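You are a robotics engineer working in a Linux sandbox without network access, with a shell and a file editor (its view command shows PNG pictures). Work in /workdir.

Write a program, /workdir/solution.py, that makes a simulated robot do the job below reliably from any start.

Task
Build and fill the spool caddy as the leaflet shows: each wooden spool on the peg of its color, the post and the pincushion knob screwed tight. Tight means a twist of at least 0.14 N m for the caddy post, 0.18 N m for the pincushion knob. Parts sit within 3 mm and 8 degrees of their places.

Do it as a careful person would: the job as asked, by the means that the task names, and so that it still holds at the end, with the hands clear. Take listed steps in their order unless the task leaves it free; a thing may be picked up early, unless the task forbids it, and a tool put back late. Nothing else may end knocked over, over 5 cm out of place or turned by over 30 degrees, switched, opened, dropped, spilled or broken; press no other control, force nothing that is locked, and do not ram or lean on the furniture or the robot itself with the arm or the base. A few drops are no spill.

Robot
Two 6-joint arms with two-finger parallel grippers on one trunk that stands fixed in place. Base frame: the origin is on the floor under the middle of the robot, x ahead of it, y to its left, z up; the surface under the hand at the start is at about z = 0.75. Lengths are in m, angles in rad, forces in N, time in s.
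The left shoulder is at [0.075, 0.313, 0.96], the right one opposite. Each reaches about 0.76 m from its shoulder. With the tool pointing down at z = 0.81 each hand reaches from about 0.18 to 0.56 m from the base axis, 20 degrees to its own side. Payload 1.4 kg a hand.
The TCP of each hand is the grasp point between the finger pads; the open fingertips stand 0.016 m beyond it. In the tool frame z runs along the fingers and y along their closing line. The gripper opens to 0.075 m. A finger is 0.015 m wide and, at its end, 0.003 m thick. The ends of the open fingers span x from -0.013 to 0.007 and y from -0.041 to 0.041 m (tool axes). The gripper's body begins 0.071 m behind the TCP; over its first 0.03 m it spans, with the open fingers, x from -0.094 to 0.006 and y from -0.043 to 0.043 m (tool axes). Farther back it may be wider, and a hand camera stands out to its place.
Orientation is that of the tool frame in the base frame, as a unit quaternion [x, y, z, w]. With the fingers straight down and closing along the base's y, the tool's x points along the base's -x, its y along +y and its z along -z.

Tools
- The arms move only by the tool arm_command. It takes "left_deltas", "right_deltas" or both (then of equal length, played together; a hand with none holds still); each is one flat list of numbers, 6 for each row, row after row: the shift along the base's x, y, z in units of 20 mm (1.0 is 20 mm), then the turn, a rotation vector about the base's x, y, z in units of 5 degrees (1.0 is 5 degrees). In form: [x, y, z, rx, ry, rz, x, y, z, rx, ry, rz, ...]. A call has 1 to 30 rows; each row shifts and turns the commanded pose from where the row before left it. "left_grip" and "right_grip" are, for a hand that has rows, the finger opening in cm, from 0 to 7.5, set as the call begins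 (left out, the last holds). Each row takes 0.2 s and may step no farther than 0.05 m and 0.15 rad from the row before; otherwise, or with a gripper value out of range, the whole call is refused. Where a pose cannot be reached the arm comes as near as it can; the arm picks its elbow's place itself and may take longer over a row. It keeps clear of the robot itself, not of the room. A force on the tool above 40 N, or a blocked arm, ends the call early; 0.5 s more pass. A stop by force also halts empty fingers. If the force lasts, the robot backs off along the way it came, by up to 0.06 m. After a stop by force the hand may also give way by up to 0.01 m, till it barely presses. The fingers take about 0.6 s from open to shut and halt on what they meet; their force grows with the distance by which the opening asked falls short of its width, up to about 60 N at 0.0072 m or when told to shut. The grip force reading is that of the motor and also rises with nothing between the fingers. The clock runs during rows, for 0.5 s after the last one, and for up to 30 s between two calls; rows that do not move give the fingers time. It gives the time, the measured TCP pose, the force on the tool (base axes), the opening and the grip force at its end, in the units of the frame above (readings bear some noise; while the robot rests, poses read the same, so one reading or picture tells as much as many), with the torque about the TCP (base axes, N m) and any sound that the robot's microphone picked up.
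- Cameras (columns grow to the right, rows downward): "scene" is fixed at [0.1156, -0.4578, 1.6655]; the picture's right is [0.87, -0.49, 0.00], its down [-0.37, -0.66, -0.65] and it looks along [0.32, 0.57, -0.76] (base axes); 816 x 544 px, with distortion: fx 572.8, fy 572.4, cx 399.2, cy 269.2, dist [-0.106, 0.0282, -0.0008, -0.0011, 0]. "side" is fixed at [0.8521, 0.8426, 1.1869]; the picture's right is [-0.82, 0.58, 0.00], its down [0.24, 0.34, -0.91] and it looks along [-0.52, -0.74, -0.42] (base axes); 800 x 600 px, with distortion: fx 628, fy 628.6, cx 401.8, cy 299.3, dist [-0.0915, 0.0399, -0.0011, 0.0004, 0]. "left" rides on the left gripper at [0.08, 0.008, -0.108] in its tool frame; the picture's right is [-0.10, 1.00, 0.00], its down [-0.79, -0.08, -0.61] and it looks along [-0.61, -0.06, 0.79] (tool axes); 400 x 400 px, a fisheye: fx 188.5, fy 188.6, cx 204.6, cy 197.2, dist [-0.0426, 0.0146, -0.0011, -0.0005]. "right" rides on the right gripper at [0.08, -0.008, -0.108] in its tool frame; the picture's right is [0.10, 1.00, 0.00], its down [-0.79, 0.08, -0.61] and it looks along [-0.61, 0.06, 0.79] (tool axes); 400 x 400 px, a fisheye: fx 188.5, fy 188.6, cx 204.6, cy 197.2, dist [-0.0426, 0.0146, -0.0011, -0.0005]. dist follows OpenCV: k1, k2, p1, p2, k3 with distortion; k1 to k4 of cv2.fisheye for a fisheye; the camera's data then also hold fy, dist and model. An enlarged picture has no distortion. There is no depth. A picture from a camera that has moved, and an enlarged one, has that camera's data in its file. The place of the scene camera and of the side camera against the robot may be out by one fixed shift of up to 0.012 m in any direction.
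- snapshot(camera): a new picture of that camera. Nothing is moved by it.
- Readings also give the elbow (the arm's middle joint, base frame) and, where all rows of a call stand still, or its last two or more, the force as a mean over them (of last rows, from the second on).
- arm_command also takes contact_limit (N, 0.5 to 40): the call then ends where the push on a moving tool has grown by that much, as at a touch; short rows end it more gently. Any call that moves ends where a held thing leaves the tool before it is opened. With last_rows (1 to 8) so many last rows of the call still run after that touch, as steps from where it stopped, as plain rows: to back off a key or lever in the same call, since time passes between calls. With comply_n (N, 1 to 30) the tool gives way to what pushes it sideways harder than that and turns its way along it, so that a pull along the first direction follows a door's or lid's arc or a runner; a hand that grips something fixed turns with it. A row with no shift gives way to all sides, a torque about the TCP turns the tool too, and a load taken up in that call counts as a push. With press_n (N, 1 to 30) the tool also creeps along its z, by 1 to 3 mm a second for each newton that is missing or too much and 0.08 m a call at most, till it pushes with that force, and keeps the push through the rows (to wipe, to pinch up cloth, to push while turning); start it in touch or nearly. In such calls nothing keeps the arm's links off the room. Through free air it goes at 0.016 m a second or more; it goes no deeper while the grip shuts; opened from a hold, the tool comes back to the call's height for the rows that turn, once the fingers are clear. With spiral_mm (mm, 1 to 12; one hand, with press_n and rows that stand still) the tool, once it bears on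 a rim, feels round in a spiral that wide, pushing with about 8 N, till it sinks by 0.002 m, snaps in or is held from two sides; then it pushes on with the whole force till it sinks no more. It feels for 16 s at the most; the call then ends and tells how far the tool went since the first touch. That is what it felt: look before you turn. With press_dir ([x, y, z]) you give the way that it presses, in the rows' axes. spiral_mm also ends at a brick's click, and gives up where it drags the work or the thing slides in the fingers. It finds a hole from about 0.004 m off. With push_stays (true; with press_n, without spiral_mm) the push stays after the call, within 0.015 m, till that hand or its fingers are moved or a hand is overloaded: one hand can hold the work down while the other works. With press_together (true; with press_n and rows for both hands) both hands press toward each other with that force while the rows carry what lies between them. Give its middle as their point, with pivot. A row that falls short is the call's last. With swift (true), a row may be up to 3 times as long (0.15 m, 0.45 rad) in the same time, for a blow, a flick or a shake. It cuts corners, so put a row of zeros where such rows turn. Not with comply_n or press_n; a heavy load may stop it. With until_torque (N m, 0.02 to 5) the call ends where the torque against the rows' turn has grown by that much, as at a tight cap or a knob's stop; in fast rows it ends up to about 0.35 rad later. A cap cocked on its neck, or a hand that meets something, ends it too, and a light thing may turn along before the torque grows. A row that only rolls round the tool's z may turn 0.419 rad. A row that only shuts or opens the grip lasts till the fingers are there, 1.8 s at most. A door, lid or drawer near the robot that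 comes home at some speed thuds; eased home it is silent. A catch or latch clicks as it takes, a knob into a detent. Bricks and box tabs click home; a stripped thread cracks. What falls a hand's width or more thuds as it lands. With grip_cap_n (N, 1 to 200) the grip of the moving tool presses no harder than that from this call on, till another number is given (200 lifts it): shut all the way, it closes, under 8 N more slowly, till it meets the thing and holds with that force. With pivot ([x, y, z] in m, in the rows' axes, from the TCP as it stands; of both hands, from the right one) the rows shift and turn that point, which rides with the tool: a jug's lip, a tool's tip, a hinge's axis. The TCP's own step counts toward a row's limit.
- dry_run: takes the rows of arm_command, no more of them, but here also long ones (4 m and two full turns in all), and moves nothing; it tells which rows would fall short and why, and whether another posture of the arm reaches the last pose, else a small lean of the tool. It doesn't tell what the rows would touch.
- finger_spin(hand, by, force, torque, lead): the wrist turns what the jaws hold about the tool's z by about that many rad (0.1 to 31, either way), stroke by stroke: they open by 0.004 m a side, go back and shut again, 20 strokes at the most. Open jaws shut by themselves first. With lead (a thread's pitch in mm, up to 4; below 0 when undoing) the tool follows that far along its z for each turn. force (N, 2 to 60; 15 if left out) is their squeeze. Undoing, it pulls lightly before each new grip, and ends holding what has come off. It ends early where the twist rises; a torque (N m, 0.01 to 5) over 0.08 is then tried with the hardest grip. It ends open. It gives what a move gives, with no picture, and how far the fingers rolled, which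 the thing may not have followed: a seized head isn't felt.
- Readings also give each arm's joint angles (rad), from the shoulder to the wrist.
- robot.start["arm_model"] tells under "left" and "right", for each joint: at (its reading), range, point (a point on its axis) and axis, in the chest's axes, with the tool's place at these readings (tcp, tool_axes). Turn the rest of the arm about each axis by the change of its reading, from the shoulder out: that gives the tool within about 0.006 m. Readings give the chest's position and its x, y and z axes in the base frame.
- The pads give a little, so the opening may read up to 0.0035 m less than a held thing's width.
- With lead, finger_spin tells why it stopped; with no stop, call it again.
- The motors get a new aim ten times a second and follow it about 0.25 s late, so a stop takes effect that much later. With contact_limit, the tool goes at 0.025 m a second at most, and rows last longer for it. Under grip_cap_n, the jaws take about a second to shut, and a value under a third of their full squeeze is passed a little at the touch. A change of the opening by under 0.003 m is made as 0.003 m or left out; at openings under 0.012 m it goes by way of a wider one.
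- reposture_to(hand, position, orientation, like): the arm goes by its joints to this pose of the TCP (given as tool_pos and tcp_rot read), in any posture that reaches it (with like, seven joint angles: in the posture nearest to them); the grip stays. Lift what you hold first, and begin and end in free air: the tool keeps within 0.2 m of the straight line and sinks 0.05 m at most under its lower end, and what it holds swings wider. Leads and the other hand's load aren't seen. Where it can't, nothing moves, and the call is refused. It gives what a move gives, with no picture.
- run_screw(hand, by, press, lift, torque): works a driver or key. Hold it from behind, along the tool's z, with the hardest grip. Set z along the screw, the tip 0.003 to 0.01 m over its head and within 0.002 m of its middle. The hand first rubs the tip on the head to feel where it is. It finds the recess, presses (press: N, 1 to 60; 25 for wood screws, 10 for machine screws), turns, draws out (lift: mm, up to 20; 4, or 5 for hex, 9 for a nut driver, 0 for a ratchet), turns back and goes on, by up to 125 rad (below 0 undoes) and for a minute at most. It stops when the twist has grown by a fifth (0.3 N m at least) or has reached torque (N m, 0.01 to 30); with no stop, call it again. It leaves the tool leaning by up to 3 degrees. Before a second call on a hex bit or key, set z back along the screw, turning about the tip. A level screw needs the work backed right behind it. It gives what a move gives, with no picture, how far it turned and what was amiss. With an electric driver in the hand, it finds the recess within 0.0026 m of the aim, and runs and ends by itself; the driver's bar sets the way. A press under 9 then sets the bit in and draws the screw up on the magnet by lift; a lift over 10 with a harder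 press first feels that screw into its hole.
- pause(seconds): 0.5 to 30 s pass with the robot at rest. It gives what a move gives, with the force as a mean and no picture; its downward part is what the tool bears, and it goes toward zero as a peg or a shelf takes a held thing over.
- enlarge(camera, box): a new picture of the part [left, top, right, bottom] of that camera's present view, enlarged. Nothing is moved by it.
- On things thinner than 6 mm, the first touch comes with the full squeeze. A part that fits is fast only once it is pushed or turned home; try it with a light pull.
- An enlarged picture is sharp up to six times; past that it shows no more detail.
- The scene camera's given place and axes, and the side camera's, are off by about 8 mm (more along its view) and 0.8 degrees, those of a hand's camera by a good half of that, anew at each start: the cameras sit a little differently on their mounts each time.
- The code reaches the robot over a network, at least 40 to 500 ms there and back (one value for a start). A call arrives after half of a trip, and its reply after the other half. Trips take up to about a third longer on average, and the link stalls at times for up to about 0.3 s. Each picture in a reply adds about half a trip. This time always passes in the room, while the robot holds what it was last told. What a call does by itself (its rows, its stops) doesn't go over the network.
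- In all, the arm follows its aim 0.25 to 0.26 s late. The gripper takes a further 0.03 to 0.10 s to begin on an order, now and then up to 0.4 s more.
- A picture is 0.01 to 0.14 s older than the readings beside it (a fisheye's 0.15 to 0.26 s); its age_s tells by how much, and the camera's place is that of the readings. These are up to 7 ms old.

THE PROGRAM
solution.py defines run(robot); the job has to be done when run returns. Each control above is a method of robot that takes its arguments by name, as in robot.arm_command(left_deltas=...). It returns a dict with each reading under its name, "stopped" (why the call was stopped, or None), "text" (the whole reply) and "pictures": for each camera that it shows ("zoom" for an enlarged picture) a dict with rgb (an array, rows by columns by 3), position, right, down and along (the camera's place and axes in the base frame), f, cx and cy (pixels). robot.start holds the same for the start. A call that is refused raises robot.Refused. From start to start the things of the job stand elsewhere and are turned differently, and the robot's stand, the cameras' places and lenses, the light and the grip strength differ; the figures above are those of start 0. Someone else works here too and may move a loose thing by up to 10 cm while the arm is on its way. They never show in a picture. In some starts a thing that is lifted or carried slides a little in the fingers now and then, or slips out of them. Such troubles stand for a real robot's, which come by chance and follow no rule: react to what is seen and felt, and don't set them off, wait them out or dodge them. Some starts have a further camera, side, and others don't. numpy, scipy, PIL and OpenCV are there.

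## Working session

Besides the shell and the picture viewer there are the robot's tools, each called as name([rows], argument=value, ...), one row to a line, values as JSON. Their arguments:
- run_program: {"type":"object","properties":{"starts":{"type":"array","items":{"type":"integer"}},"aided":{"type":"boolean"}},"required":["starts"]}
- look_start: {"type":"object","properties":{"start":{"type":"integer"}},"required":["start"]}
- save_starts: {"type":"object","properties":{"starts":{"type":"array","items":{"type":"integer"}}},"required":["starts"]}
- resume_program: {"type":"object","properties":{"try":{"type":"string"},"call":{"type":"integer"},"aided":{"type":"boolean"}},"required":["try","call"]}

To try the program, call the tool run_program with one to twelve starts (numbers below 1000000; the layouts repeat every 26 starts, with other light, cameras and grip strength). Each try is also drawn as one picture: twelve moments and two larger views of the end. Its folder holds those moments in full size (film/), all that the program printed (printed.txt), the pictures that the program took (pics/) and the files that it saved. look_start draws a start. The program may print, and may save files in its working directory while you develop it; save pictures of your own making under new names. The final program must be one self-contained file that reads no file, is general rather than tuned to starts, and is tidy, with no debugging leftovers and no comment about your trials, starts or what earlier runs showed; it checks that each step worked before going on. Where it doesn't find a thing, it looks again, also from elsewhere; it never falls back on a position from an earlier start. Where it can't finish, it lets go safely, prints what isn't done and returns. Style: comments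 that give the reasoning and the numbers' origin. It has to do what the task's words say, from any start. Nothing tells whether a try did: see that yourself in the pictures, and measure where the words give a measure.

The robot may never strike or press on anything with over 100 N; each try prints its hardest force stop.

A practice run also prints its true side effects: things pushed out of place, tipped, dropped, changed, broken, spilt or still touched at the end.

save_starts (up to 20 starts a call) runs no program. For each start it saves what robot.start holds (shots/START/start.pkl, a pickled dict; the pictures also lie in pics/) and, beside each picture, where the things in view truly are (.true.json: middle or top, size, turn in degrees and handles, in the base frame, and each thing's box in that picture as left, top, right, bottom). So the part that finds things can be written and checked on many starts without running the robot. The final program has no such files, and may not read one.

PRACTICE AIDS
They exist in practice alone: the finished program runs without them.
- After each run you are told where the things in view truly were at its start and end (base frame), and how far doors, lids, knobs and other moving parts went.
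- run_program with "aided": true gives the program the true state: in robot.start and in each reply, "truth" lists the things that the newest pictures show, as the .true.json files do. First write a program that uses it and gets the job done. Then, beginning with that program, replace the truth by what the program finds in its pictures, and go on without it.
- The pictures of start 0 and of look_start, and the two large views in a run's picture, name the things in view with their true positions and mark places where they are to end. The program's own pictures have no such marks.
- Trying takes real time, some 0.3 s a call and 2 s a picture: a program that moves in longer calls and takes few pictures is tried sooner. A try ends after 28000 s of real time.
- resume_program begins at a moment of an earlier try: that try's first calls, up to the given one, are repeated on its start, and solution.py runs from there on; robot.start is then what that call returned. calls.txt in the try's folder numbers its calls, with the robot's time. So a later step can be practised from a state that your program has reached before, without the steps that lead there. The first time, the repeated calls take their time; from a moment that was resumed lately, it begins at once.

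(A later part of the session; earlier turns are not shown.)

```bash
cd /workdir && cat src/60_planning.py
```

```text
# ---------------------------------------------------------------------------------------------
# Planning: many hand poses are tried in thought, and the least strained and cramped one is taken.
# Costs are in points: about 1 for a plain move, above 4 for an awkward one, inf for none.
# ---------------------------------------------------------------------------------------------

HOVER = 0.045       # the hand looks from this high above a grasp: the fingertips clear a spool's top
LET_GO = 0.009      # how much wider than a part the fingers open to leave it
HEADINGS = np.arange(0, 360, 10) * DEG

# How the hand may lean at a grip point, and the cost of each. The flatter it lies, the farther it reaches, but
# the less its pads pass a part's middle: 5 mm at 60 degrees. A shorter grip squirts the part out, so it aims deeper.
PITCHES = np.r_[np.arange(-45, 46, 5), np.arange(48, 71, 2)] * DEG
LEANS = shift(x=1.5 * MM * (PITCHES > 44 * DEG)) @ tool_facing(0, PITCHES) @ inverse(PAD)
LEAN_COSTS = 3 * np.maximum(PITCHES - 50 * DEG, 0)


@dataclass
class Grasp:
    arm: Arm
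    tool: np.ndarray
    held: np.ndarray        # the part's pose in the tool frame
    width: float
    opening: float
    cost: float

    @property
    def foot(self):
        """Where the held part's foot is now, going by the readings."""
        return (self.arm.tool @ self.held)[:3, 3]


@dataclass
class Step:
    """Carry a part to goal, which is a seat's pose or a free spot; or first turn the caddy clockwise by spin."""
    part: Thing
    grasp: Grasp
    goal: np.ndarray
    cost: float
    seat: Seat = None
    spin: float = 0.0


def ways_to_take(kind, T):
    """Families of grasps with level fingers: (tools, the part's poses once gripped, widths, costs, girth)."""
    shape, middle, tilt, leaning = kind.shape, kind.shape.middle(T), tilt_of(T), heading_of(T[:3, 2])
    heights, widths, costs = np.array(kind.grips).T * [[MM], [MM], [1]]
    girth, grips, leans = kind.girth * MM, np.arange(len(heights)), np.arange(len(LEANS))
    if tilt < 15 * DEG:
        grip, heading, lean = grid(grips, HEADINGS, leans)
        turned = shape.placed(middle, heading)
        yield (turned @ shift(z=heights[grip]) @ LEANS[lean], T if kind is TIER_KIND else turned,
               widths[grip], costs[grip] + LEAN_COSTS[lean], girth)
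        return
    flat = abs(tilt - np.pi / 2) < 12 * DEG
    grip, end, back, lean = grid(grips, [0, 1][:1 + kind.either_end], [0, np.pi], leans)
    lying = shape.placed(middle, leaning + np.pi * end, np.where(end, np.pi - tilt, tilt))
    points = (lying @ shift(z=heights[grip]))[:, :3, 3]
    # A part may be taken askew: it swings into line as the fingers close. One that leans on something may topple
    # then, and from 30 degrees on it may jam corner to corner; the post's short shoulder does so even before that.
    for skew in np.array([0, -15, 15, -30, 30, -45, 45]) * DEG:
        risk = ((3 if flat else 6) + 4 * (heights[grip] > 0.07)) * abs(skew) + 6 * max(abs(skew) - 15 * DEG, 0)
        yield (pose(position=points) @ turn(2, leaning + back + skew) @ LEANS[lean], about(points, turn(2, skew)) @ lying, widths[grip],
               costs[grip] + LEAN_COSTS[lean] + risk, girth / np.cos(skew) + min(shape.height, 0.03) * abs(np.tan(skew)))
    if flat and kind.either_end:
        # It may also be taken by its two ends.
        side, skew, lean = grid([-np.pi / 2, np.pi / 2], np.array([0, -15, 15]) * DEG, leans)
        yield (pose(position=middle + 0.002 * UP) @ turn(2, leaning + side + skew) @ LEANS[lean], about(middle, turn(2, skew)) @ T,
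               shape.height + 0 * side, 0.5 + LEAN_COSTS[lean] + 3 * abs(skew), shape.height + 0.2 * girth)


class Planner:
    def __init__(self, world, arms):
        self.world, self.arms = world, arms
        self.dice, self.whim = np.random.default_rng(0), 0.0        # after a failure, whim brings other grasps up
        self.barred = []        # tool poses at which a grasp has failed
        self.slack = 0.0        # the hand's balls are generous; where nothing else works they may overlap things by this much

    def solids(self, arm, *without):
        """The world's solids and the other hand, at home; the robot keeps its hands well apart."""
        other = next(other for other in self.arms if other is not arm)
        return self.world.solids(*without) + [(other.true(other.home) @ shift(-0.02, 0, -0.11), (0.13, 0.15))]

    def strain(self, arm, tools):
        """Cost of the postures. Near a joint's end or with a twisted wrist the arm is least exact."""
        costs = np.full(len(tools), np.inf)
        near = np.nonzero(arm.margin(arm.posture(tools)) > -0.15)[0]
        q = arm.solve(tools[near])
        margin = np.minimum(arm.margin(q), arm.margin(arm.solve(shift(z=HOVER) @ tools[near])))
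        costs[near] = np.where(margin > 0.02, 1.5 * np.clip(1 - margin / 0.25, 0, 1) ** 2 + np.abs(q[:, 4:]) @ [0.4, 0.15], np.inf)
        return costs

    def cramp(self, arm, tools, opening, solids, own=(), slack=0.0):
        """Cost of coming straight down to these poses: each solid nearer than 9 mm counts; own only bar the way."""
        rises = np.array([0, 0.012, 0.026, HOVER])
        poses = (shift(z=rises)[:, None] @ tools).reshape(-1, 4, 4)
        gap = clearances(arm, poses, hand_balls(opening), [*own, *solids], 9 * MM).reshape(len(rises), len(tools), -1).min(0)
        ground = np.array([len(half) == 3 and T[2, 2] > 0.99 for T, half in solids])
        costs = (1 - gap[:, len(own):] / (9 * MM)) ** 2 @ np.where(ground, 0.3, 2.5)
        gap[:, len(own):] += self.slack + slack
        return np.where(gap.min(1) > 0.5 * MM, costs, np.inf)

    def blindness(self, arm, tools, points, solids):
        """Cost of the camera's view of these points: how many stretches of the sight line are barred."""
        eyes = (tools @ arm.camera)[:, :3, 3]
        line = eyes[:, None] + np.linspace(0.2, 0.85, 8)[:, None] * (points - eyes)[:, None]
        return 1.5 * np.any([distances(line, solid).min(1) < 2 * MM for solid in solids], 0)

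    def grasps(self, part, T):
        """For each arm and each way that the part can sit in its hand, the best grasp at T."""
        best = {}
        for arm in self.arms:
            solids, own = self.solids(arm, part), solids_of(part.kind, T)
            # At the edge of its reach the hand may grip higher, which lets it lie flatter, and as a last resort
            # so short that the pads only just pass the part's middle. Both are shares of the part's girth.
            inward = (arm.mount - T[:3, 3]) * [1, 1, 0]
            makeshifts = list(product([0, 0.18], [0, 0.15]))[:4 if 0.67 < length(inward) < REACH else 1]
            for (tools, gripped, widths, liking, girth), (high, short) in product(ways_to_take(part.kind, T), makeshifts):
                tools = pose(position=part.kind.girth * MM * (high * UP + short * unit(inward))) @ tools
                helds = inverse(tools) @ gripped
                costs = self.strain(arm, tools) + liking + 8 * high + 20 * short + self.whim * self.dice.random(len(tools))
                for failed in self.barred:
                    costs += 2.0 * ((length((tools - failed)[:, :3, 3]) < 0.02) & (length((tools - failed)[:, :3, 2]) < 25 * DEG))
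                able = np.nonzero(costs < np.inf)[0]
                if not len(able):
                    continue
                # The fingers flare toward the palm, where they could catch a neighbour as they shut.
                shut = gaps(tools[able], finger_balls(widths.min()), [solid for solid in solids if len(solid[1]) == 2], MM).min(1)
                costs[able] += np.where(shut + self.slack > 0, 0, np.inf)
                if part.kind is POST_KIND:
                    # Swinging into line, the long post shoves aside what is in its way: a point for each centimetre.
                    costs[able] -= 100 * gaps(np.broadcast_to(gripped, tools.shape)[able], balls_of(part.kind, np.eye(4)), solids, 0.0).min(1)
                costs[able] += 0.5 * self.blindness(arm, shift(z=HOVER) @ tools[able], part.kind.shape.middle(T), solids)
                # The hand comes down within 2 mm; less room than 7 mm a side is a last resort.
                for room, dislike in ((0.014, 0.0), (0.007, 1.5)):
                    opening = min(girth + room, WIDEST)
                    for i, cost in zip(able, costs[able] + dislike + self.cramp(arm, tools[able], opening, solids, own)):
                        key = arm, np.round(helds[i] * 300).astype(int).tobytes()
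                        if cost < (best[key].cost if key in best else np.inf):
                            best[key] = Grasp(arm, tools[i], helds[i], widths[i], opening, cost)
        return list(best.values())

    def adjusted(self, part, grasp, before):
        """The grasp, planned for the part at before, moved along to where it now is; None if that will not do."""
        if part.T is None:
            return None
        arm, middle, axis = grasp.arm, part.kind.shape.middle(before), part.T[:3, 2]
        axis = -axis if part.kind.either_end and axis @ before[:3, 2] < 0 else axis
        swing = (wrap(yaw_of(part.T) - yaw_of(before), np.pi / 2) if part.kind is TIER_KIND
                 else heading_of(axis) - heading_of(before[:3, 2]) if tilt_of(before) > 15 * DEG else 0.0)
        tools = (pose(position=part.middle) @ turn(2, swing) @ pose(position=-middle) @ grasp.tool)[None]
        cost = self.strain(arm, tools) + self.cramp(arm, tools, grasp.opening, self.solids(arm, part), solids_of(part.kind, part.T), MM)
        alike = length(part.middle - middle) < 0.012 and axis @ before[:3, 2] > np.cos(10 * DEG)
        return replace(grasp, tool=tools[0], cost=0.0) if alike and cost[0] < grasp.cost + 1.5 else None

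    def carrying(self, part, grasps, goal, seat=None, yaws=HEADINGS, slack=0.0):
        """The best step that sets the part down at goal, turned about the vertical by one of yaws; or None."""
        yaws = np.arange(4) * np.pi / 2 if seat and part.kind is TIER_KIND else np.array(yaws)
        goals, best = about(part.kind.shape.middle(goal), turn(2, yaws)) @ goal, None
        for arm in self.arms:
            own = [grasp for grasp in grasps if grasp.arm is arm]
            if not own:
                continue
            which, yaw = grid(np.arange(len(own)), np.arange(len(yaws)))
            tools = goals[yaw] @ inverse(np.array([grasp.held for grasp in own]))[which]
            costs = self.strain(arm, tools) + np.array([grasp.cost for grasp in own])[which] + self.whim * self.dice.random(len(tools))
            if seat:
                # At a pitch near 40 degrees the camera has the best view of part and peg; past 52 it sees the host edge on.
                pitch = np.arctan2(-tools[:, 2, 0], -tools[:, 2, 2])
                costs += 1.2 * np.abs(pitch - 40 * DEG) + 8 * np.maximum(pitch - 52 * DEG, 0)
                # From a steep hand the knob hides what is put on the tier.
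                costs += 5 * np.maximum(15 * DEG - pitch, 0) * (seat.host is self.world.tier)
                # A nearly straight arm cannot be jogged finely toward or away from its shoulder.
                costs += 6 * np.clip(1 - (arm.solve(tools)[:, 2] - JOINT_LOW[2]) / 0.4, 0, 1) ** 2
            solids, order = self.solids(arm, part), np.argsort(costs)
            for batch in np.array_split(order, len(order) // 100 + 1):
                batch = batch[costs[batch] < (best.cost if best else np.inf)]
                if not len(batch):
                    break
                opening = max(own[k].width for k in which[batch]) + LET_GO
                totals = costs[batch] + self.cramp(arm, tools[batch], opening, solids, slack=slack)
                if seat:
                    lift = (seat.peg + 0.004) * UP
                    totals += self.blindness(arm, pose(position=lift) @ tools[batch], goal[:3, 3] + lift, solids)
                if totals.min() < (best.cost if best else np.inf):
                    i = batch[totals.argmin()]
                    best = Step(part, own[which[i]], goals[yaw[i]], totals.min(), seat)
        return best

    def seating(self, part, grasps, limit):
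        """The step that seats the part for less than limit, if need be after a turn of the caddy; or None."""
        world = self.world
        base, seats = world.base.T, world.free_seats(part)
        turnable = world.post.tight and length(seats[0].T[:2, 3]) > 0 and grasps
        for spin in np.arange(0, 360 if turnable else 1, 45) * DEG:
            world.follow(world.base, base @ turn(2, -spin))
            steps = [self.carrying(part, grasps, seat.pose, seat) for seat in seats]
            world.follow(world.base, base)
            step = min(filter(None, steps), key=lambda step: step.cost, default=None)
            if step and step.cost < limit:
                step.spin = spin
                return step
        return None

    def spots(self, part, heading=0.0, tilt=0.0):
        """Poses at which a part turned like this can rest on flat, free ground, nearest to the base first."""
        world, shape = self.world, part.kind.shape
        points = np.stack(grid(np.arange(0.24, 0.7, 0.04), np.arange(-0.48, 0.6, 0.04), [TABLE]), -1)
        points = points[np.argsort(length(points - world.base.T[:3, 3]))]
        body = carry(shape.placed(np.zeros(3), heading, tilt), shape.rims)
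        outlines = points[:, None] + body * [1, 1, 0] + 0.008 * unit(body * [1, 1, 0])
        ground = world.ground(outlines)
        room = np.min([distances(outlines + 0.024 * UP, solid).min(1) for solid in world.solids(part) if len(solid[1]) == 2], 0)
        # The leaflet stands about 0.45 m from the front edge of a table of 1.2 by 0.75 m, square to it and in its middle.
        back, aside, _ = np.moveaxis(carry(inverse(world.leaflet), outlines), -1, 0)
        free = (back > -0.46) & (np.abs(aside) < 0.48) & ((back < -0.02) | (np.abs(aside) > 0.24))
        fit = free.all(1) & (np.ptp(ground, axis=1) == 0) & (room > 0.022)
        points[:, 2] = ground[:, 0] - body[:, 2].min()
        return shape.placed(points[fit], heading, tilt)

    def staging(self, part, grasps, goals, onward, yaws=HEADINGS):
        """The best step to one of the first few resting poses that will do, counting the cost that onward finds from there."""
        steps = filter(None, (self.carrying(part, grasps, goal, yaws=yaws) for goal in goals))
        rated = (replace(step, cost=step.cost + onward(step.goal)) for step in islice(steps, 30))
        return min(islice((step for step in rated if step.cost < np.inf), 5), key=lambda step: step.cost, default=None)

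    def seating_cost(self, part, T, limit):
        step = self.seating(part, self.grasps(part, T), limit)
        return step.cost + step.spin if step else np.inf

    def fetching(self, part, grasps, limit):
        """For a part that lies beyond a grasp that stands it up: the step that lays it down better."""
        def onward(T):
            middle = part.kind.shape.middle(T)
            raising = self.carrying(part, self.grasps(part, T), shift(*middle[:2], self.world.ground(middle)))
            return min(self.seating_cost(part, T, limit), raising.cost + 3 if raising else np.inf)

        goals = np.concatenate([self.spots(part, heading, np.pi / 2) for heading in HEADINGS[::3]])
        # Close to an arm the hand can lean back as well as forward. Chance mixes places and headings.
        away = np.min([length((goals[:, :3, 3] - arm.mount)[:, :2]) for arm in self.arms], 0)
        return self.staging(part, grasps, goals[np.argsort(away + 0.2 * self.dice.random(len(goals)))], onward, [0.0])

    def next_step(self, part, limit):
        """The next step toward the part's seat: straight there, or by way of a spot where it is taken anew."""
        grasps = self.grasps(part, part.T)
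        for limit in (limit, 2 * limit, np.inf) if grasps else ():
            good = [grasp for grasp in grasps if grasp.cost < limit]
            # Turning the caddy first is quick and safe, so it is preferred to a seat that is only just good enough.
            step = (self.seating(part, good, limit - 1.5) or self.seating(part, good, limit)
                    or self.staging(part, good, self.spots(part), lambda T: self.seating_cost(part, T, limit))
                    or tilt_of(part.T) > 15 * DEG and self.fetching(part, good, limit))
            if step:
                return step
        return None

    def aside(self, part, grasps, clear_of):
        """The step that just sets the part down on a free spot away from clear_of, standing if it can; or None."""
        # One that has swung in the fingers may have to be laid down one end first.
        for tilt in np.array([0, 90, 102, 78, 114, 66]) * DEG:
            goals = self.spots(part, tilt=tilt)
            step = self.staging(part, grasps, goals[length(goals[:, :3, 3] - clear_of) > 0.15], lambda T: 0.0)
            if step:
                return step
        return None

    def clearing(self, part):
        """The step that takes away a loose part which keeps the hand from this one; or None."""
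        others = [(other, other.T) for other in self.world.loose(part.middle, 0.22) if other is not part]
        culprit = None
        for other, _ in others[:4]:
            other.T = None
            if self.next_step(part, 8):
                culprit = other
                break
        for other, T in others:
            other.T = T
        return culprit and self.aside(culprit, self.grasps(culprit, culprit.T), part.middle)

    def stands(self, arm, count):
        """Joint settings, as unlike as can be, from which the hand's camera sees the base; the nearest first."""
        middle = self.world.base.T[:3, 3] + 0.02 * UP
        heading, pitch, distance, high, wide = self.dice.uniform(
            [-100 * DEG, -30 * DEG, 0.26, 0.1, -0.3], [100 * DEG, 45 * DEG, 0.48, 0.5, 0.3], (4000, 5)).T
        cameras = tool_facing(heading_of(middle - arm.mount) + heading, pitch) @ arm.camera
        sight = (cameras[:, :3, :3] @ unit(np.c_[wide, -high, np.ones_like(wide)])[..., None])[..., 0]
        q = arm.solve(pose(cameras[:, :3, :3], middle - distance[:, None] * sight) @ inverse(arm.camera))
        q = q[(arm.margin(q) > 0.05) & (np.abs(q[:, 4:]) < [0.9, 1.5]).all(1)]
        # An arm that is not yet calibrated may be 3 cm off, and parts that are not yet found may stand 12 cm tall.
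        tools, solids = arm.true(q), self.solids(arm, self.world.base) + [(shift(z=TABLE), (2.0, 2.0, 0.085))]
        q = q[(clearances(arm, tools, hand_balls(WIDEST), solids, 0.06).min(1) == 0.06) & (self.blindness(arm, tools, middle, solids[:-1]) == 0)]
        if len(q) < count:
            raise Trouble(f'the {arm.name} hand has no room to look round')
        chosen = [q[np.abs(q - q.mean(0)).sum(1).argmin()]]
        while len(chosen) < count:
            chosen.append(q[length((q[:, None] - chosen) * [2, 1.5, 1.5, 1, 1, 0.5]).min(1).argmax()])
        ordered = [arm.goal]
        while chosen:
            ordered.append(chosen.pop(int(np.abs(chosen - ordered[-1]).max(1).argmin())))
        return ordered[1:]

    def turning(self, part):
        """The best grasp for turning a seated part clockwise, and how far one stroke from it can go."""
        kind, best = part.kind, (np.inf, None, 0.0)
        for arm in self.arms:
            for (height, width, cost), pitch in product(np.array(kind.grips) * [MM, MM, 1], np.arange(30, 56, 5) * DEG):
                tools = pose(position=part.T[:3, 3] + height * UP) @ tool_facing(HEADINGS, pitch) @ inverse(PAD)
                costs = self.strain(arm, tools) + cost
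                able, opening = costs < np.inf, kind.girth * MM + 0.018
                if able.any():
                    costs[able] += self.cramp(arm, tools[able], opening, self.solids(arm, part), solids_of(kind, part.T))
                for count in range(3, 12):
                    strokes = np.array([np.roll(costs, k) for k in range(count + 1)])
                    # Long strokes save time; the thickest grip passes on the most torque.
                    totals = strokes.max(0) + 22 / count - 300 * width
                    i = totals.argmin()
                    if totals[i] < best[0]:
                        best = totals[i], Grasp(arm, tools[i], inverse(tools[i]) @ part.T, width, opening, totals[i]), count * 10 * DEG
        if best[1] is None:
            raise Trouble(f'no hand can turn the {kind.name}')
        return best[1:]

    def route(self, arm, T, load=None, floor=None):
        """Goals that take the hand, and its load (part, pose in the hand), up, across and down to T."""
        balls = np.r_[hand_balls(arm.opening), finger_balls(arm.grip)]
        solids = self.solids(arm, *load[:1]) if load else self.solids(arm)
        if load:
            balls = np.r_[balls, balls_of(load[0].kind, load[1])]
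        if floor:
            solids.append((shift(z=floor - 0.5), (2.0, 2.0, 0.5)))
        ends, best = np.array([arm.true(arm.goal), T]), (np.inf, None)
        for hump, rise, pull in product([0, 0.2, 0.4], [0, 0.03, 0.06, 0.1, 0.15, 0.22], [0, 0.06, 0.15]):
            detour = 4 * (rise + pull) + 3 * hump
            if detour > best[0]:
                continue
            # Both ends are raised above the lower one's level, and drawn in toward the shoulder.
            lifts = np.maximum(ends[:, 2, 3].min() + rise - ends[:, 2, 3], 0)
            tops = pose(position=lifts[:, None] * UP - pull * unit((ends[:, :3, 3] - arm.mount) * [1, 1, 0])) @ ends
            up, down = arm.line(tops[0], 0.12), arm.line(T, 0.12, tops[1])
            # In between, the shoulder may lift by hump (rad), which asks nothing of a wrist that is at its end.
            across = arm.sweep(arm.solve(tops[1]), up[-1])
            across[:, 1] -= hump * np.sin(np.linspace(0, np.pi, len(across) + 1)[1:])
            goals = np.r_[up, across, down]
            if arm.margin(goals).min() < min(arm.margin(arm.goal), 0) - 0.03:
                continue
            # The arm trails and cuts corners by up to 15 mm. Only at the very ends is it as exact as planned.
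            poses = arm.true(np.linspace(np.r_[[arm.goal], goals[:-1]], goals, 3, axis=1)[:, 1:].reshape(-1, 6))
            wanted = np.minimum(0.6 * length(between(poses[:, None], ends) * np.repeat([1, 0.1], 3)).min(1) - 2 * MM, 0.025)
            short = np.maximum(wanted[:, None] - clearances(arm, poses, balls, solids, 0.025), 0).max(0)
            cost = ((short / 0.012) ** 2).sum() + detour
            if cost < best[0]:
                best = cost, goals, short.max()
        if best[1] is None or best[2] > 0.025:
            raise Trouble(f'the {arm.name} hand has no clear way')
        return best[1]
```

```bash
cd /workdir && cat src/65_lookout.py
```

```text
# ---------------------------------------------------------------------------------------------
# Keeping the world up to date: the first survey, searching, and checking on what is known.
# ---------------------------------------------------------------------------------------------

# The parts are laid out within 0.46 m of the base and may be moved by 0.1 m; what looks like one farther
# off is other people's. The table within the arms' reach is searched in patches, each enlarged on its own.
SCATTER = 0.58
PATCHES, PATCH_HALF = np.stack(grid([0.33, 0.63], [0.0, -0.3, 0.3, -0.58, 0.58], [TABLE]), -1), 0.18


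class Lookout:
    def __init__(self, rig, world, planner):
        self.rig, self.world, self.planner = rig, world, planner
        self.mirages = []       # (kind, place) of sightings that did not hold up from close by

    def go(self, arm, q, load=None, grip=None, floor=None):
        """Brings the arm exactly to the joints q by a clear way."""
        arm.grip = arm.grip if grip is None else grip
        self.rig.arrive(arm, q, self.planner.route(arm, arm.true(q + LEAD_IN), load, floor), grip=grip)

    def park(self, *arms, floor=None):
        for arm in arms:
            if np.abs(arm.goal - arm.home).max() > 0.02:
                self.rig.move(arm, self.planner.route(arm, arm.true(arm.home), floor=floor))

    def screened(self, view, point):
        """The view with the leaflet masked, if that stands between the camera and this point."""
        leaflet = self.world.leaflet
        if leaflet is not None and carry(inverse(leaflet @ SHEET), np.array([view.eye, point]))[:, 2].prod() < 0:
            view.cover(carry(leaflet @ SHEET, SQUARE * (SHEET_HALF + [0.008, 0.008, 0])))
        return view

    def look(self, name, points):
        return self.screened(self.rig.look(name, points), points.mean(0))

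    def in_sight(self, name, points, others=()):
        """The share of these points that a camera would show, told without taking a picture."""
        view = self.screened(self.rig.masked(name, self.rig.lenses[name], points.mean(0)), points.mean(0))
        return (view.shows(view.project(points)) & ~in_front(view.eye, points, others)).mean()

    # The first survey.

    def survey(self):
        rig, world = self.rig, self.world
        for arm in rig.arms:
            rig.regain(arm)
        self.park(*rig.arms)
        self.spot_base()
        self.overview()
        rough = world.base.T
        sightings = [self.watch_base(arm) for arm in rig.arms]
        for name in rig.fixed:
            view, fit = self.sight_base(name)
            if fit and length(view.project(carry(fit.T, BASE.rims)) - view.project(carry(rough, BASE.rims))).mean() > 2 * MM * view.scale(rough[:3, 3]):
                raise Trouble('the base was moved while the arms took their bearings from it')
        world.base.T = on_table(calibrate(rig.arms, sightings, rough))
        rig.fixed = {name: world.base.T @ inverse(rough) @ T for name, T in rig.fixed.items()}
        self.overview()
        self.search()

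    def sight_base(self, name, radius=0.07):
        base = self.world.base.T[:3, 3]
        view = self.look(name, ball(base, BASE.radius + radius / 2))
        return view, find_base(view, base, radius)

    def spot_base(self):
        """Finds the base roughly, anywhere on the table."""
        middle = np.array([0.5, 0.0, TABLE])
        for name in self.rig.cameras:
            self.world.base.T = ring_of_colours(self.rig.look(name, ball(middle, 0.42)), middle, 0.42, TABLE + 0.02)
            if self.world.base.T is not None:
                view, fit = self.sight_base(name)
                if fit:
                    self.world.base.T = on_table(lowered(fit.T, view.eye, fit.T[2, 3] - TABLE))
                    return
        raise Trouble('the caddy base is not to be seen')

    def overview(self):
        """Sets the cameras right by the base, and finds the leaflet and the boards."""
        world, base, views = self.world, self.world.base.T, []
        world.leaflet = None
        for name in self.rig.cameras:
            _, fit = self.sight_base(name)
            if fit:
                views.append(self.rig.look(name, ball(base[:3, 3] + 0.05 * UP, 0.42)))
                views[-1].T = base @ inverse(fit.T) @ views[-1].T
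                if name in self.rig.fixed:
                    self.rig.fixed[name] = views[-1].T
        world.leaflet = find_leaflet(views, base) if views else None
        if world.leaflet is None:
            raise Trouble('the leaflet, which the arms have to miss, is not to be made out')
        for view in views:
            view.cover(carry(world.leaflet, LEAFLET.outlines[0]))
        world.boards = find_boards(views, base, world.leaflet)

    def watch_base(self, arm):
        """Sightings of the base from nine stands; on the way the camera is shown the fingers."""
        sightings, fingers = [], []
        stands = [q + arm.offset for q in self.planner.stands(arm, 9)]
        for i, q in enumerate(islice(stands, 14)):
            self.go(arm, arm.within(q - arm.offset), grip={1: 0.06, 3: 0.02, 5: 0.04}.get(i, WIDEST), floor=TABLE + 0.115)
            if arm.grip < WIDEST:
                points = np.vstack([*both_fingers(FINGER + 0.004 * UP, arm.opening + 0.024), ball(0.017 * UP, 0.022)])
                view = View(self.rig.enlarge(arm.name, arm.camera_read, points), arm.camera_read)
                fingers.append((view, Outline(*both_fingers(FINGER, arm.opening))))
            view, fit = self.sight_base(arm.name, 0.07 if sightings else 0.14)
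            if not fit:
                stands.append(q)        # to be tried again at the end
                continue
            # Beyond the picture's own doubt the joints scatter by about half a millimetre.
            spread = np.linalg.inv(fit.information) + np.linalg.inv(doubt(0.5 * MM, 0.002))
            sightings.append((arm.now, inverse(view.T) @ fit.T, np.linalg.cholesky(np.linalg.inv(spread)).T))
            # The wrist's readings are degrees off. Taking that out at once keeps the base in the next pictures.
            arm.offset[3:] += np.linalg.solve(arm.motion(arm.now, view.eye)[3:, 3:].T, between(fit.T, self.world.base.T)[3:])
        self.park(arm, floor=TABLE + 0.115)
        if len(sightings) < 6:
            raise Trouble(f'the {arm.name} camera does not see the base')
        place_camera(arm, fingers)
        return sightings

    # Loose parts.

    def search(self, names=None, thorough=False):
        """Looks for all parts whose place is not known; a thorough search begins with the top of the caddy."""
        world, doubtful = self.world, []
        tops = ((world.base, 0.02), (world.base, 0.06), (world.tier, 0.007)) if thorough else ()
        patches = [(host, host.T[:3, 3] + top * UP, host.kind.shape.radius) for host, top in tops if host.T is not None]
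        patches += [(None, centre, PATCH_HALF) for centre in PATCHES]
        for name in names or self.rig.cameras:
            kinds, tried = dict.fromkeys(part.kind for part in world.parts if part.T is None), []
            found = [sighting for patch in patches if kinds for sighting in self.scan(name, kinds, *patch)]
            for _, kind, place, host in sorted(found, key=lambda sighting: (sighting[3] is None, -sighting[0])):
                eye = self.rig.camera(name)[:3, 3]
                known = in_front(eye, lowered(pose(position=place), eye, 0.017)[None, :3, 3], world.shapes(host))[0]
                if known or not world.missing(kind) or any(other is kind and length(spot - place) < 0.015 for other, spot in tried):
                    continue
                tried.append((kind, place))
                view = self.look(name, ball(place, 1.4 * kind.shape.span + 0.02))
                fit = recognise(view, kind, place, 0.012 + 0.4 * kind.shape.span, world.shapes())
                if fit and not world.in_line(kind, kind.shape.middle(fit.T), view.eye):
                    # A fit to a scrap of a part, or to a few pixels, proves little.
                    shown = self.in_sight(name, carry(fit.T, kind.shape.rims), world.shapes())
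                    rating, T = fit.support * min(1, shown / 0.7, fit.seen / 35) - kind.support, world.settled(kind, fit.T, view.eye)
                    if rating > SURE:
                        world.missing(kind).T = T
                    else:
                        doubtful.append((rating, kind, T))
        # Weak fits count only where no camera has found anything better.
        for rating, kind, T in sorted(doubtful, key=lambda sighting: -sighting[0]):
            middle = kind.shape.middle(T)
            mirage = any(other is kind and length(spot - middle) < 0.03 for other, spot in self.mirages)
            if rating > -0.1 and world.missing(kind) and not mirage and not world.loose(middle, 0.015):
                world.missing(kind).T = T

    def forget(self, part):
        """Takes in that a part is not where it seemed to be."""
        self.mirages.append((part.kind, part.middle))
        part.T = None

    def scan(self, name, kinds, host, centre, half):
        """Sightings on one patch of the table, or of a host's top: (clearness, kind, place, host)."""
        points = centre + half * np.stack(grid([-1, 0, 1], [-1, 0, 1], [0]), -1)
        if self.in_sight(name, points) < 0.2:
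            return []
        view = self.look(name, points)
        # The leaflet's pictures would pass for parts; but real ones may lean on its lowest 5 cm.
        view.cover(carry(self.world.leaflet @ SHEET @ shift(x=0.025), SHEET_CORNERS * [5 / 6, 1, 1]))
        for thing in self.world.things(host):
            if thing.middle[2] > centre[2]:
                view.cover(carry(thing.T, thing.kind.shape.rims))
        return [(clearness, kind, place, host) for kind in kinds for clearness, place in sightings(view, kind, centre, half)
                if length(place - self.world.base.middle) < SCATTER and place[0] > 0.17
                and min(length((place - arm.mount)[:2]) for arm in self.rig.arms) < REACH]

    def hunt(self, part):
        """Searches till the part is found: from home, then from stands all round the base."""
        self.park(*self.rig.arms)
        self.search(thorough=True)
        for arm in self.rig.arms:
            for q in self.planner.stands(arm, 4) if part.T is None else ():
                if part.T is None:
                    self.go(arm, q, floor=TABLE + 0.115)
                    self.search([arm.name], thorough=True)
            self.park(arm)
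        if part.T is None:
            self.mirages.clear()
            raise Trouble(f'the {part.kind.name} is not to be found')

    def confirm(self, part, names):
        """Measures a part anew with the first of these cameras that shows it. False if it has gone."""
        kind, others, missed = part.kind, self.world.shapes(part), False
        for name in names:
            if self.in_sight(name, carry(part.T, kind.shape.rims), others) < 0.6:
                continue
            view = self.look(name, kind.shape.around(part.T, 0.025))
            # Up on the tier's dark walnut, edges are as faint as in the hand's shadow.
            fit = refit(view, kind, part.T, 0.006 if part.seat else 0.012, others, HAND_SHADE * (part.middle[2] > TABLE + 0.1))
            if not part.seat and not (fit and fit.support > kind.support + 0.15):
                # It may be nearer or farther off than was thought, and so of another size in the picture, or have tumbled.
                T, _ = slide(view, kind.shape, part.T, 0.015, others)
                fit = best_fit(fit, refit(view, kind, lowered(T, view.eye, (T - part.T)[2, 3]), 0.006, others),
                               recognise(view, kind, part.middle, 0.025, others))
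            T, close = fit and self.world.settled(kind, fit.T, view.eye), length(part.middle - view.eye) < 0.35
            # A part that seems to have left the ground was moved away along the line of sight.
            if fit and (part.seat or self.world.aloft(kind, part.T) or not self.world.aloft(kind, T)):
                # A camera that is far off does not improve on what is known, unless the part has moved.
                if not part.seat and (close or length(kind.shape.middle(T) - part.middle) > 0.008):
                    part.T, part.sunk = T, close * (kind.shape.middle(T) - kind.shape.middle(fit.T))[2]
                return True
            missed = True
        return not missed

    def review(self, parts, names):
        """Checks on these loose parts, which someone may have moved, and looks for any that have gone."""
        gone = [part for part in parts if not self.confirm(part, names)]
        for part in gone:
            self.forget(part)
        if gone:
            self.search()

    # The caddy, and parts on their way to it.

    def locate_caddy(self, names, turned=0.0):
        """Measures the caddy anew; it may have been turned clockwise by up to so much, or moved by someone."""
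        world, shape = self.world, self.world.built(self.world.base)
        for radius, yaws in (0.015, np.arange(12, -13 - turned / DEG, -4)), (0.13, np.arange(0, 360, 8)):
            for name in sorted(names, key=lambda name: radius > 0.1 and name not in self.rig.fixed):
                base = world.base.T
                if self.in_sight(name, carry(base, BASE.rims)) < 0.4:
                    continue
                view = self.look(name, np.r_[ball(base[:3, 3], 0.09 + radius), base[None, :3, 3] + shape.height * UP])
                for reach, turns in (radius, yaws), (0.012, np.arange(-6, 7, 3)):
                    base, _ = max((slide(view, shape, base @ turn(2, yaw * DEG), reach) for yaw in turns), key=lambda trial: trial[1])
                    base = lowered(base, view.eye, base[2, 3] - TABLE)
                fit = Fit([(view, shape)], base, doubt(0.005, (0.012, 0.012, 0.05)))
                if fit.support > 0.4 and coloured(view, shape, fit.T, PEG_COLOURS[:-1]):
                    world.follow(world.base, fit.T)
                    return
        raise Trouble('the caddy is not to be made out')

    def locate_tier(self):
        """Measures how the tier is turned on the post, by its pins and what sits on them."""
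        world, tier = self.world, self.world.tier
        shape, others = world.built(tier), world.shapes(*world.riding(tier))
        for name in self.rig.cameras:
            if self.in_sight(name, carry(tier.T, TIER.rims)) > 0.8:
                view = self.look(name, shape.around(tier.T, 0.015))
                T, _ = max((slide(view, shape, tier.T @ turn(2, yaw * DEG), 0.008, others) for yaw in range(-44, 45, 4)), key=lambda trial: trial[1])
                fit = Fit([(view, shape)], T, doubt(0.005, (0.012, 0.012, 0.05)), others)
                if fit.support > TIER_KIND.support and coloured(view, shape, fit.T, ['beech', 'pink', 'brass'], others):
                    return world.follow(tier, tier.T @ turn(2, yaw_of(fit.T) - yaw_of(tier.T)))

    def still_seated(self, part):
        """Whether a seated part is still there. From afar its edges may be too faint, so its colour has to do."""
        shape, others, missed = part.kind.shape, self.world.shapes(part), False
        for name in self.rig.cameras:
            if self.in_sight(name, carry(part.T, shape.rims), others) > 0.6:
                view = self.look(name, shape.around(part.T, 0.025))
                T, _ = slide(view, shape, part.T, 0.006, others)
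                if coloured(view, shape, T, [part.kind.colour], others):
                    return True
                missed |= len(colour_spots(view, shape, T, others).get(part.kind.colour, ())) > 20
        return not missed

    def in_hand(self, arm, part, held):
        """The pose in the tool frame of a part that should be at held."""
        T, others = arm.tool @ held, self.world.shapes(part)
        if arm.holding and in_front(self.rig.camera(arm.name)[:3, 3], carry(T, part.kind.shape.rims), others).mean() > 0.3:
            return held     # something is in the way, so the fingers' word has to do
        fit = arm.holding and refit_held(self.look(arm.name, part.kind.shape.around(T, 0.012)), part.kind, T, arm.tool, others)
        if not fit:
            raise Trouble(f'the {part.kind.name} is not to be seen in the hand')
        return inverse(arm.tool) @ fit.T

    def gauge(self, arm, part, seat, held=None):
        """The part's pose measured against its host, and its pose in the hand if it is held; None if it is not there.

        Part and host are seen in the same pictures, so the arm's errors drop out. The hand's camera is
        weak on distance; cameras that look from other sides make up for that.
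        """
        world, host, kind = self.world, seat.host, part.kind
        shape = TIER_WITH_STUD if host is world.tier else BASE_WITH_POST if world.post.tight else BASE
        others = world.shapes(part, host, world.post if world.post.tight else None)
        T = part.T if held is None else arm.tool @ held
        points = np.r_[kind.shape.around(T, 0.008), ball(seat.pose[:3, 3] + seat.peg * UP, 0.045), ball(host.T[:3, 3], 0.045)]
        view = self.look(arm.name, points)
        T = part.T if held is None else arm.tool @ held
        correction = register(view, shape, host.T, 0.012, others + [(kind.shape, T)])
        if correction is None:
            raise Trouble(f'the {host.kind.name} is not where it was')
        tool, around = correction @ arm.tool, others + [(shape, host.T)]
        fit = refit(view, kind, part.T, 4 * MM, around, HAND_SHADE) if held is None else refit_held(view, kind, tool @ held, tool, around)
        if not fit:
            return None, None
        sights = [(view, kind.shape)]
        for name in self.rig.cameras_from(arm)[1:]:
            if self.in_sight(name, carry(fit.T, kind.shape.rims), others) > 0.3 and self.in_sight(name, carry(host.T, shape.rims)) > 0.3:
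                view = self.look(name, np.r_[points, host.kind.shape.around(host.T, 0.0)])
                if register(view, shape, host.T, 0.008, others + [(kind.shape, fit.T)]) is not None:
                    sights.append((view, kind.shape))
        T = Fit(sights, fit.T, doubt(0.003, 0.06), around, reaches=(4, 3, 2, 2)).T
        if held is None and kind is THIMBLE_KIND and length((T - seat.pose)[:3, 3]) < 7 * MM:
            # Brass mirrors the walnut, so its edges tell its distance badly. But this near it has to stand flat on the tier.
            T = Fit(sights, shift(*kind.shape.middle(T)[:2], seat.pose[2, 3]), doubt((0.003, 0.003, 0.0002), 0.005), around).T
        relative = inverse(host.T) @ T
        world.follow(host, inverse(correction) @ host.T)
        return host.T @ relative, inverse(tool) @ T
```

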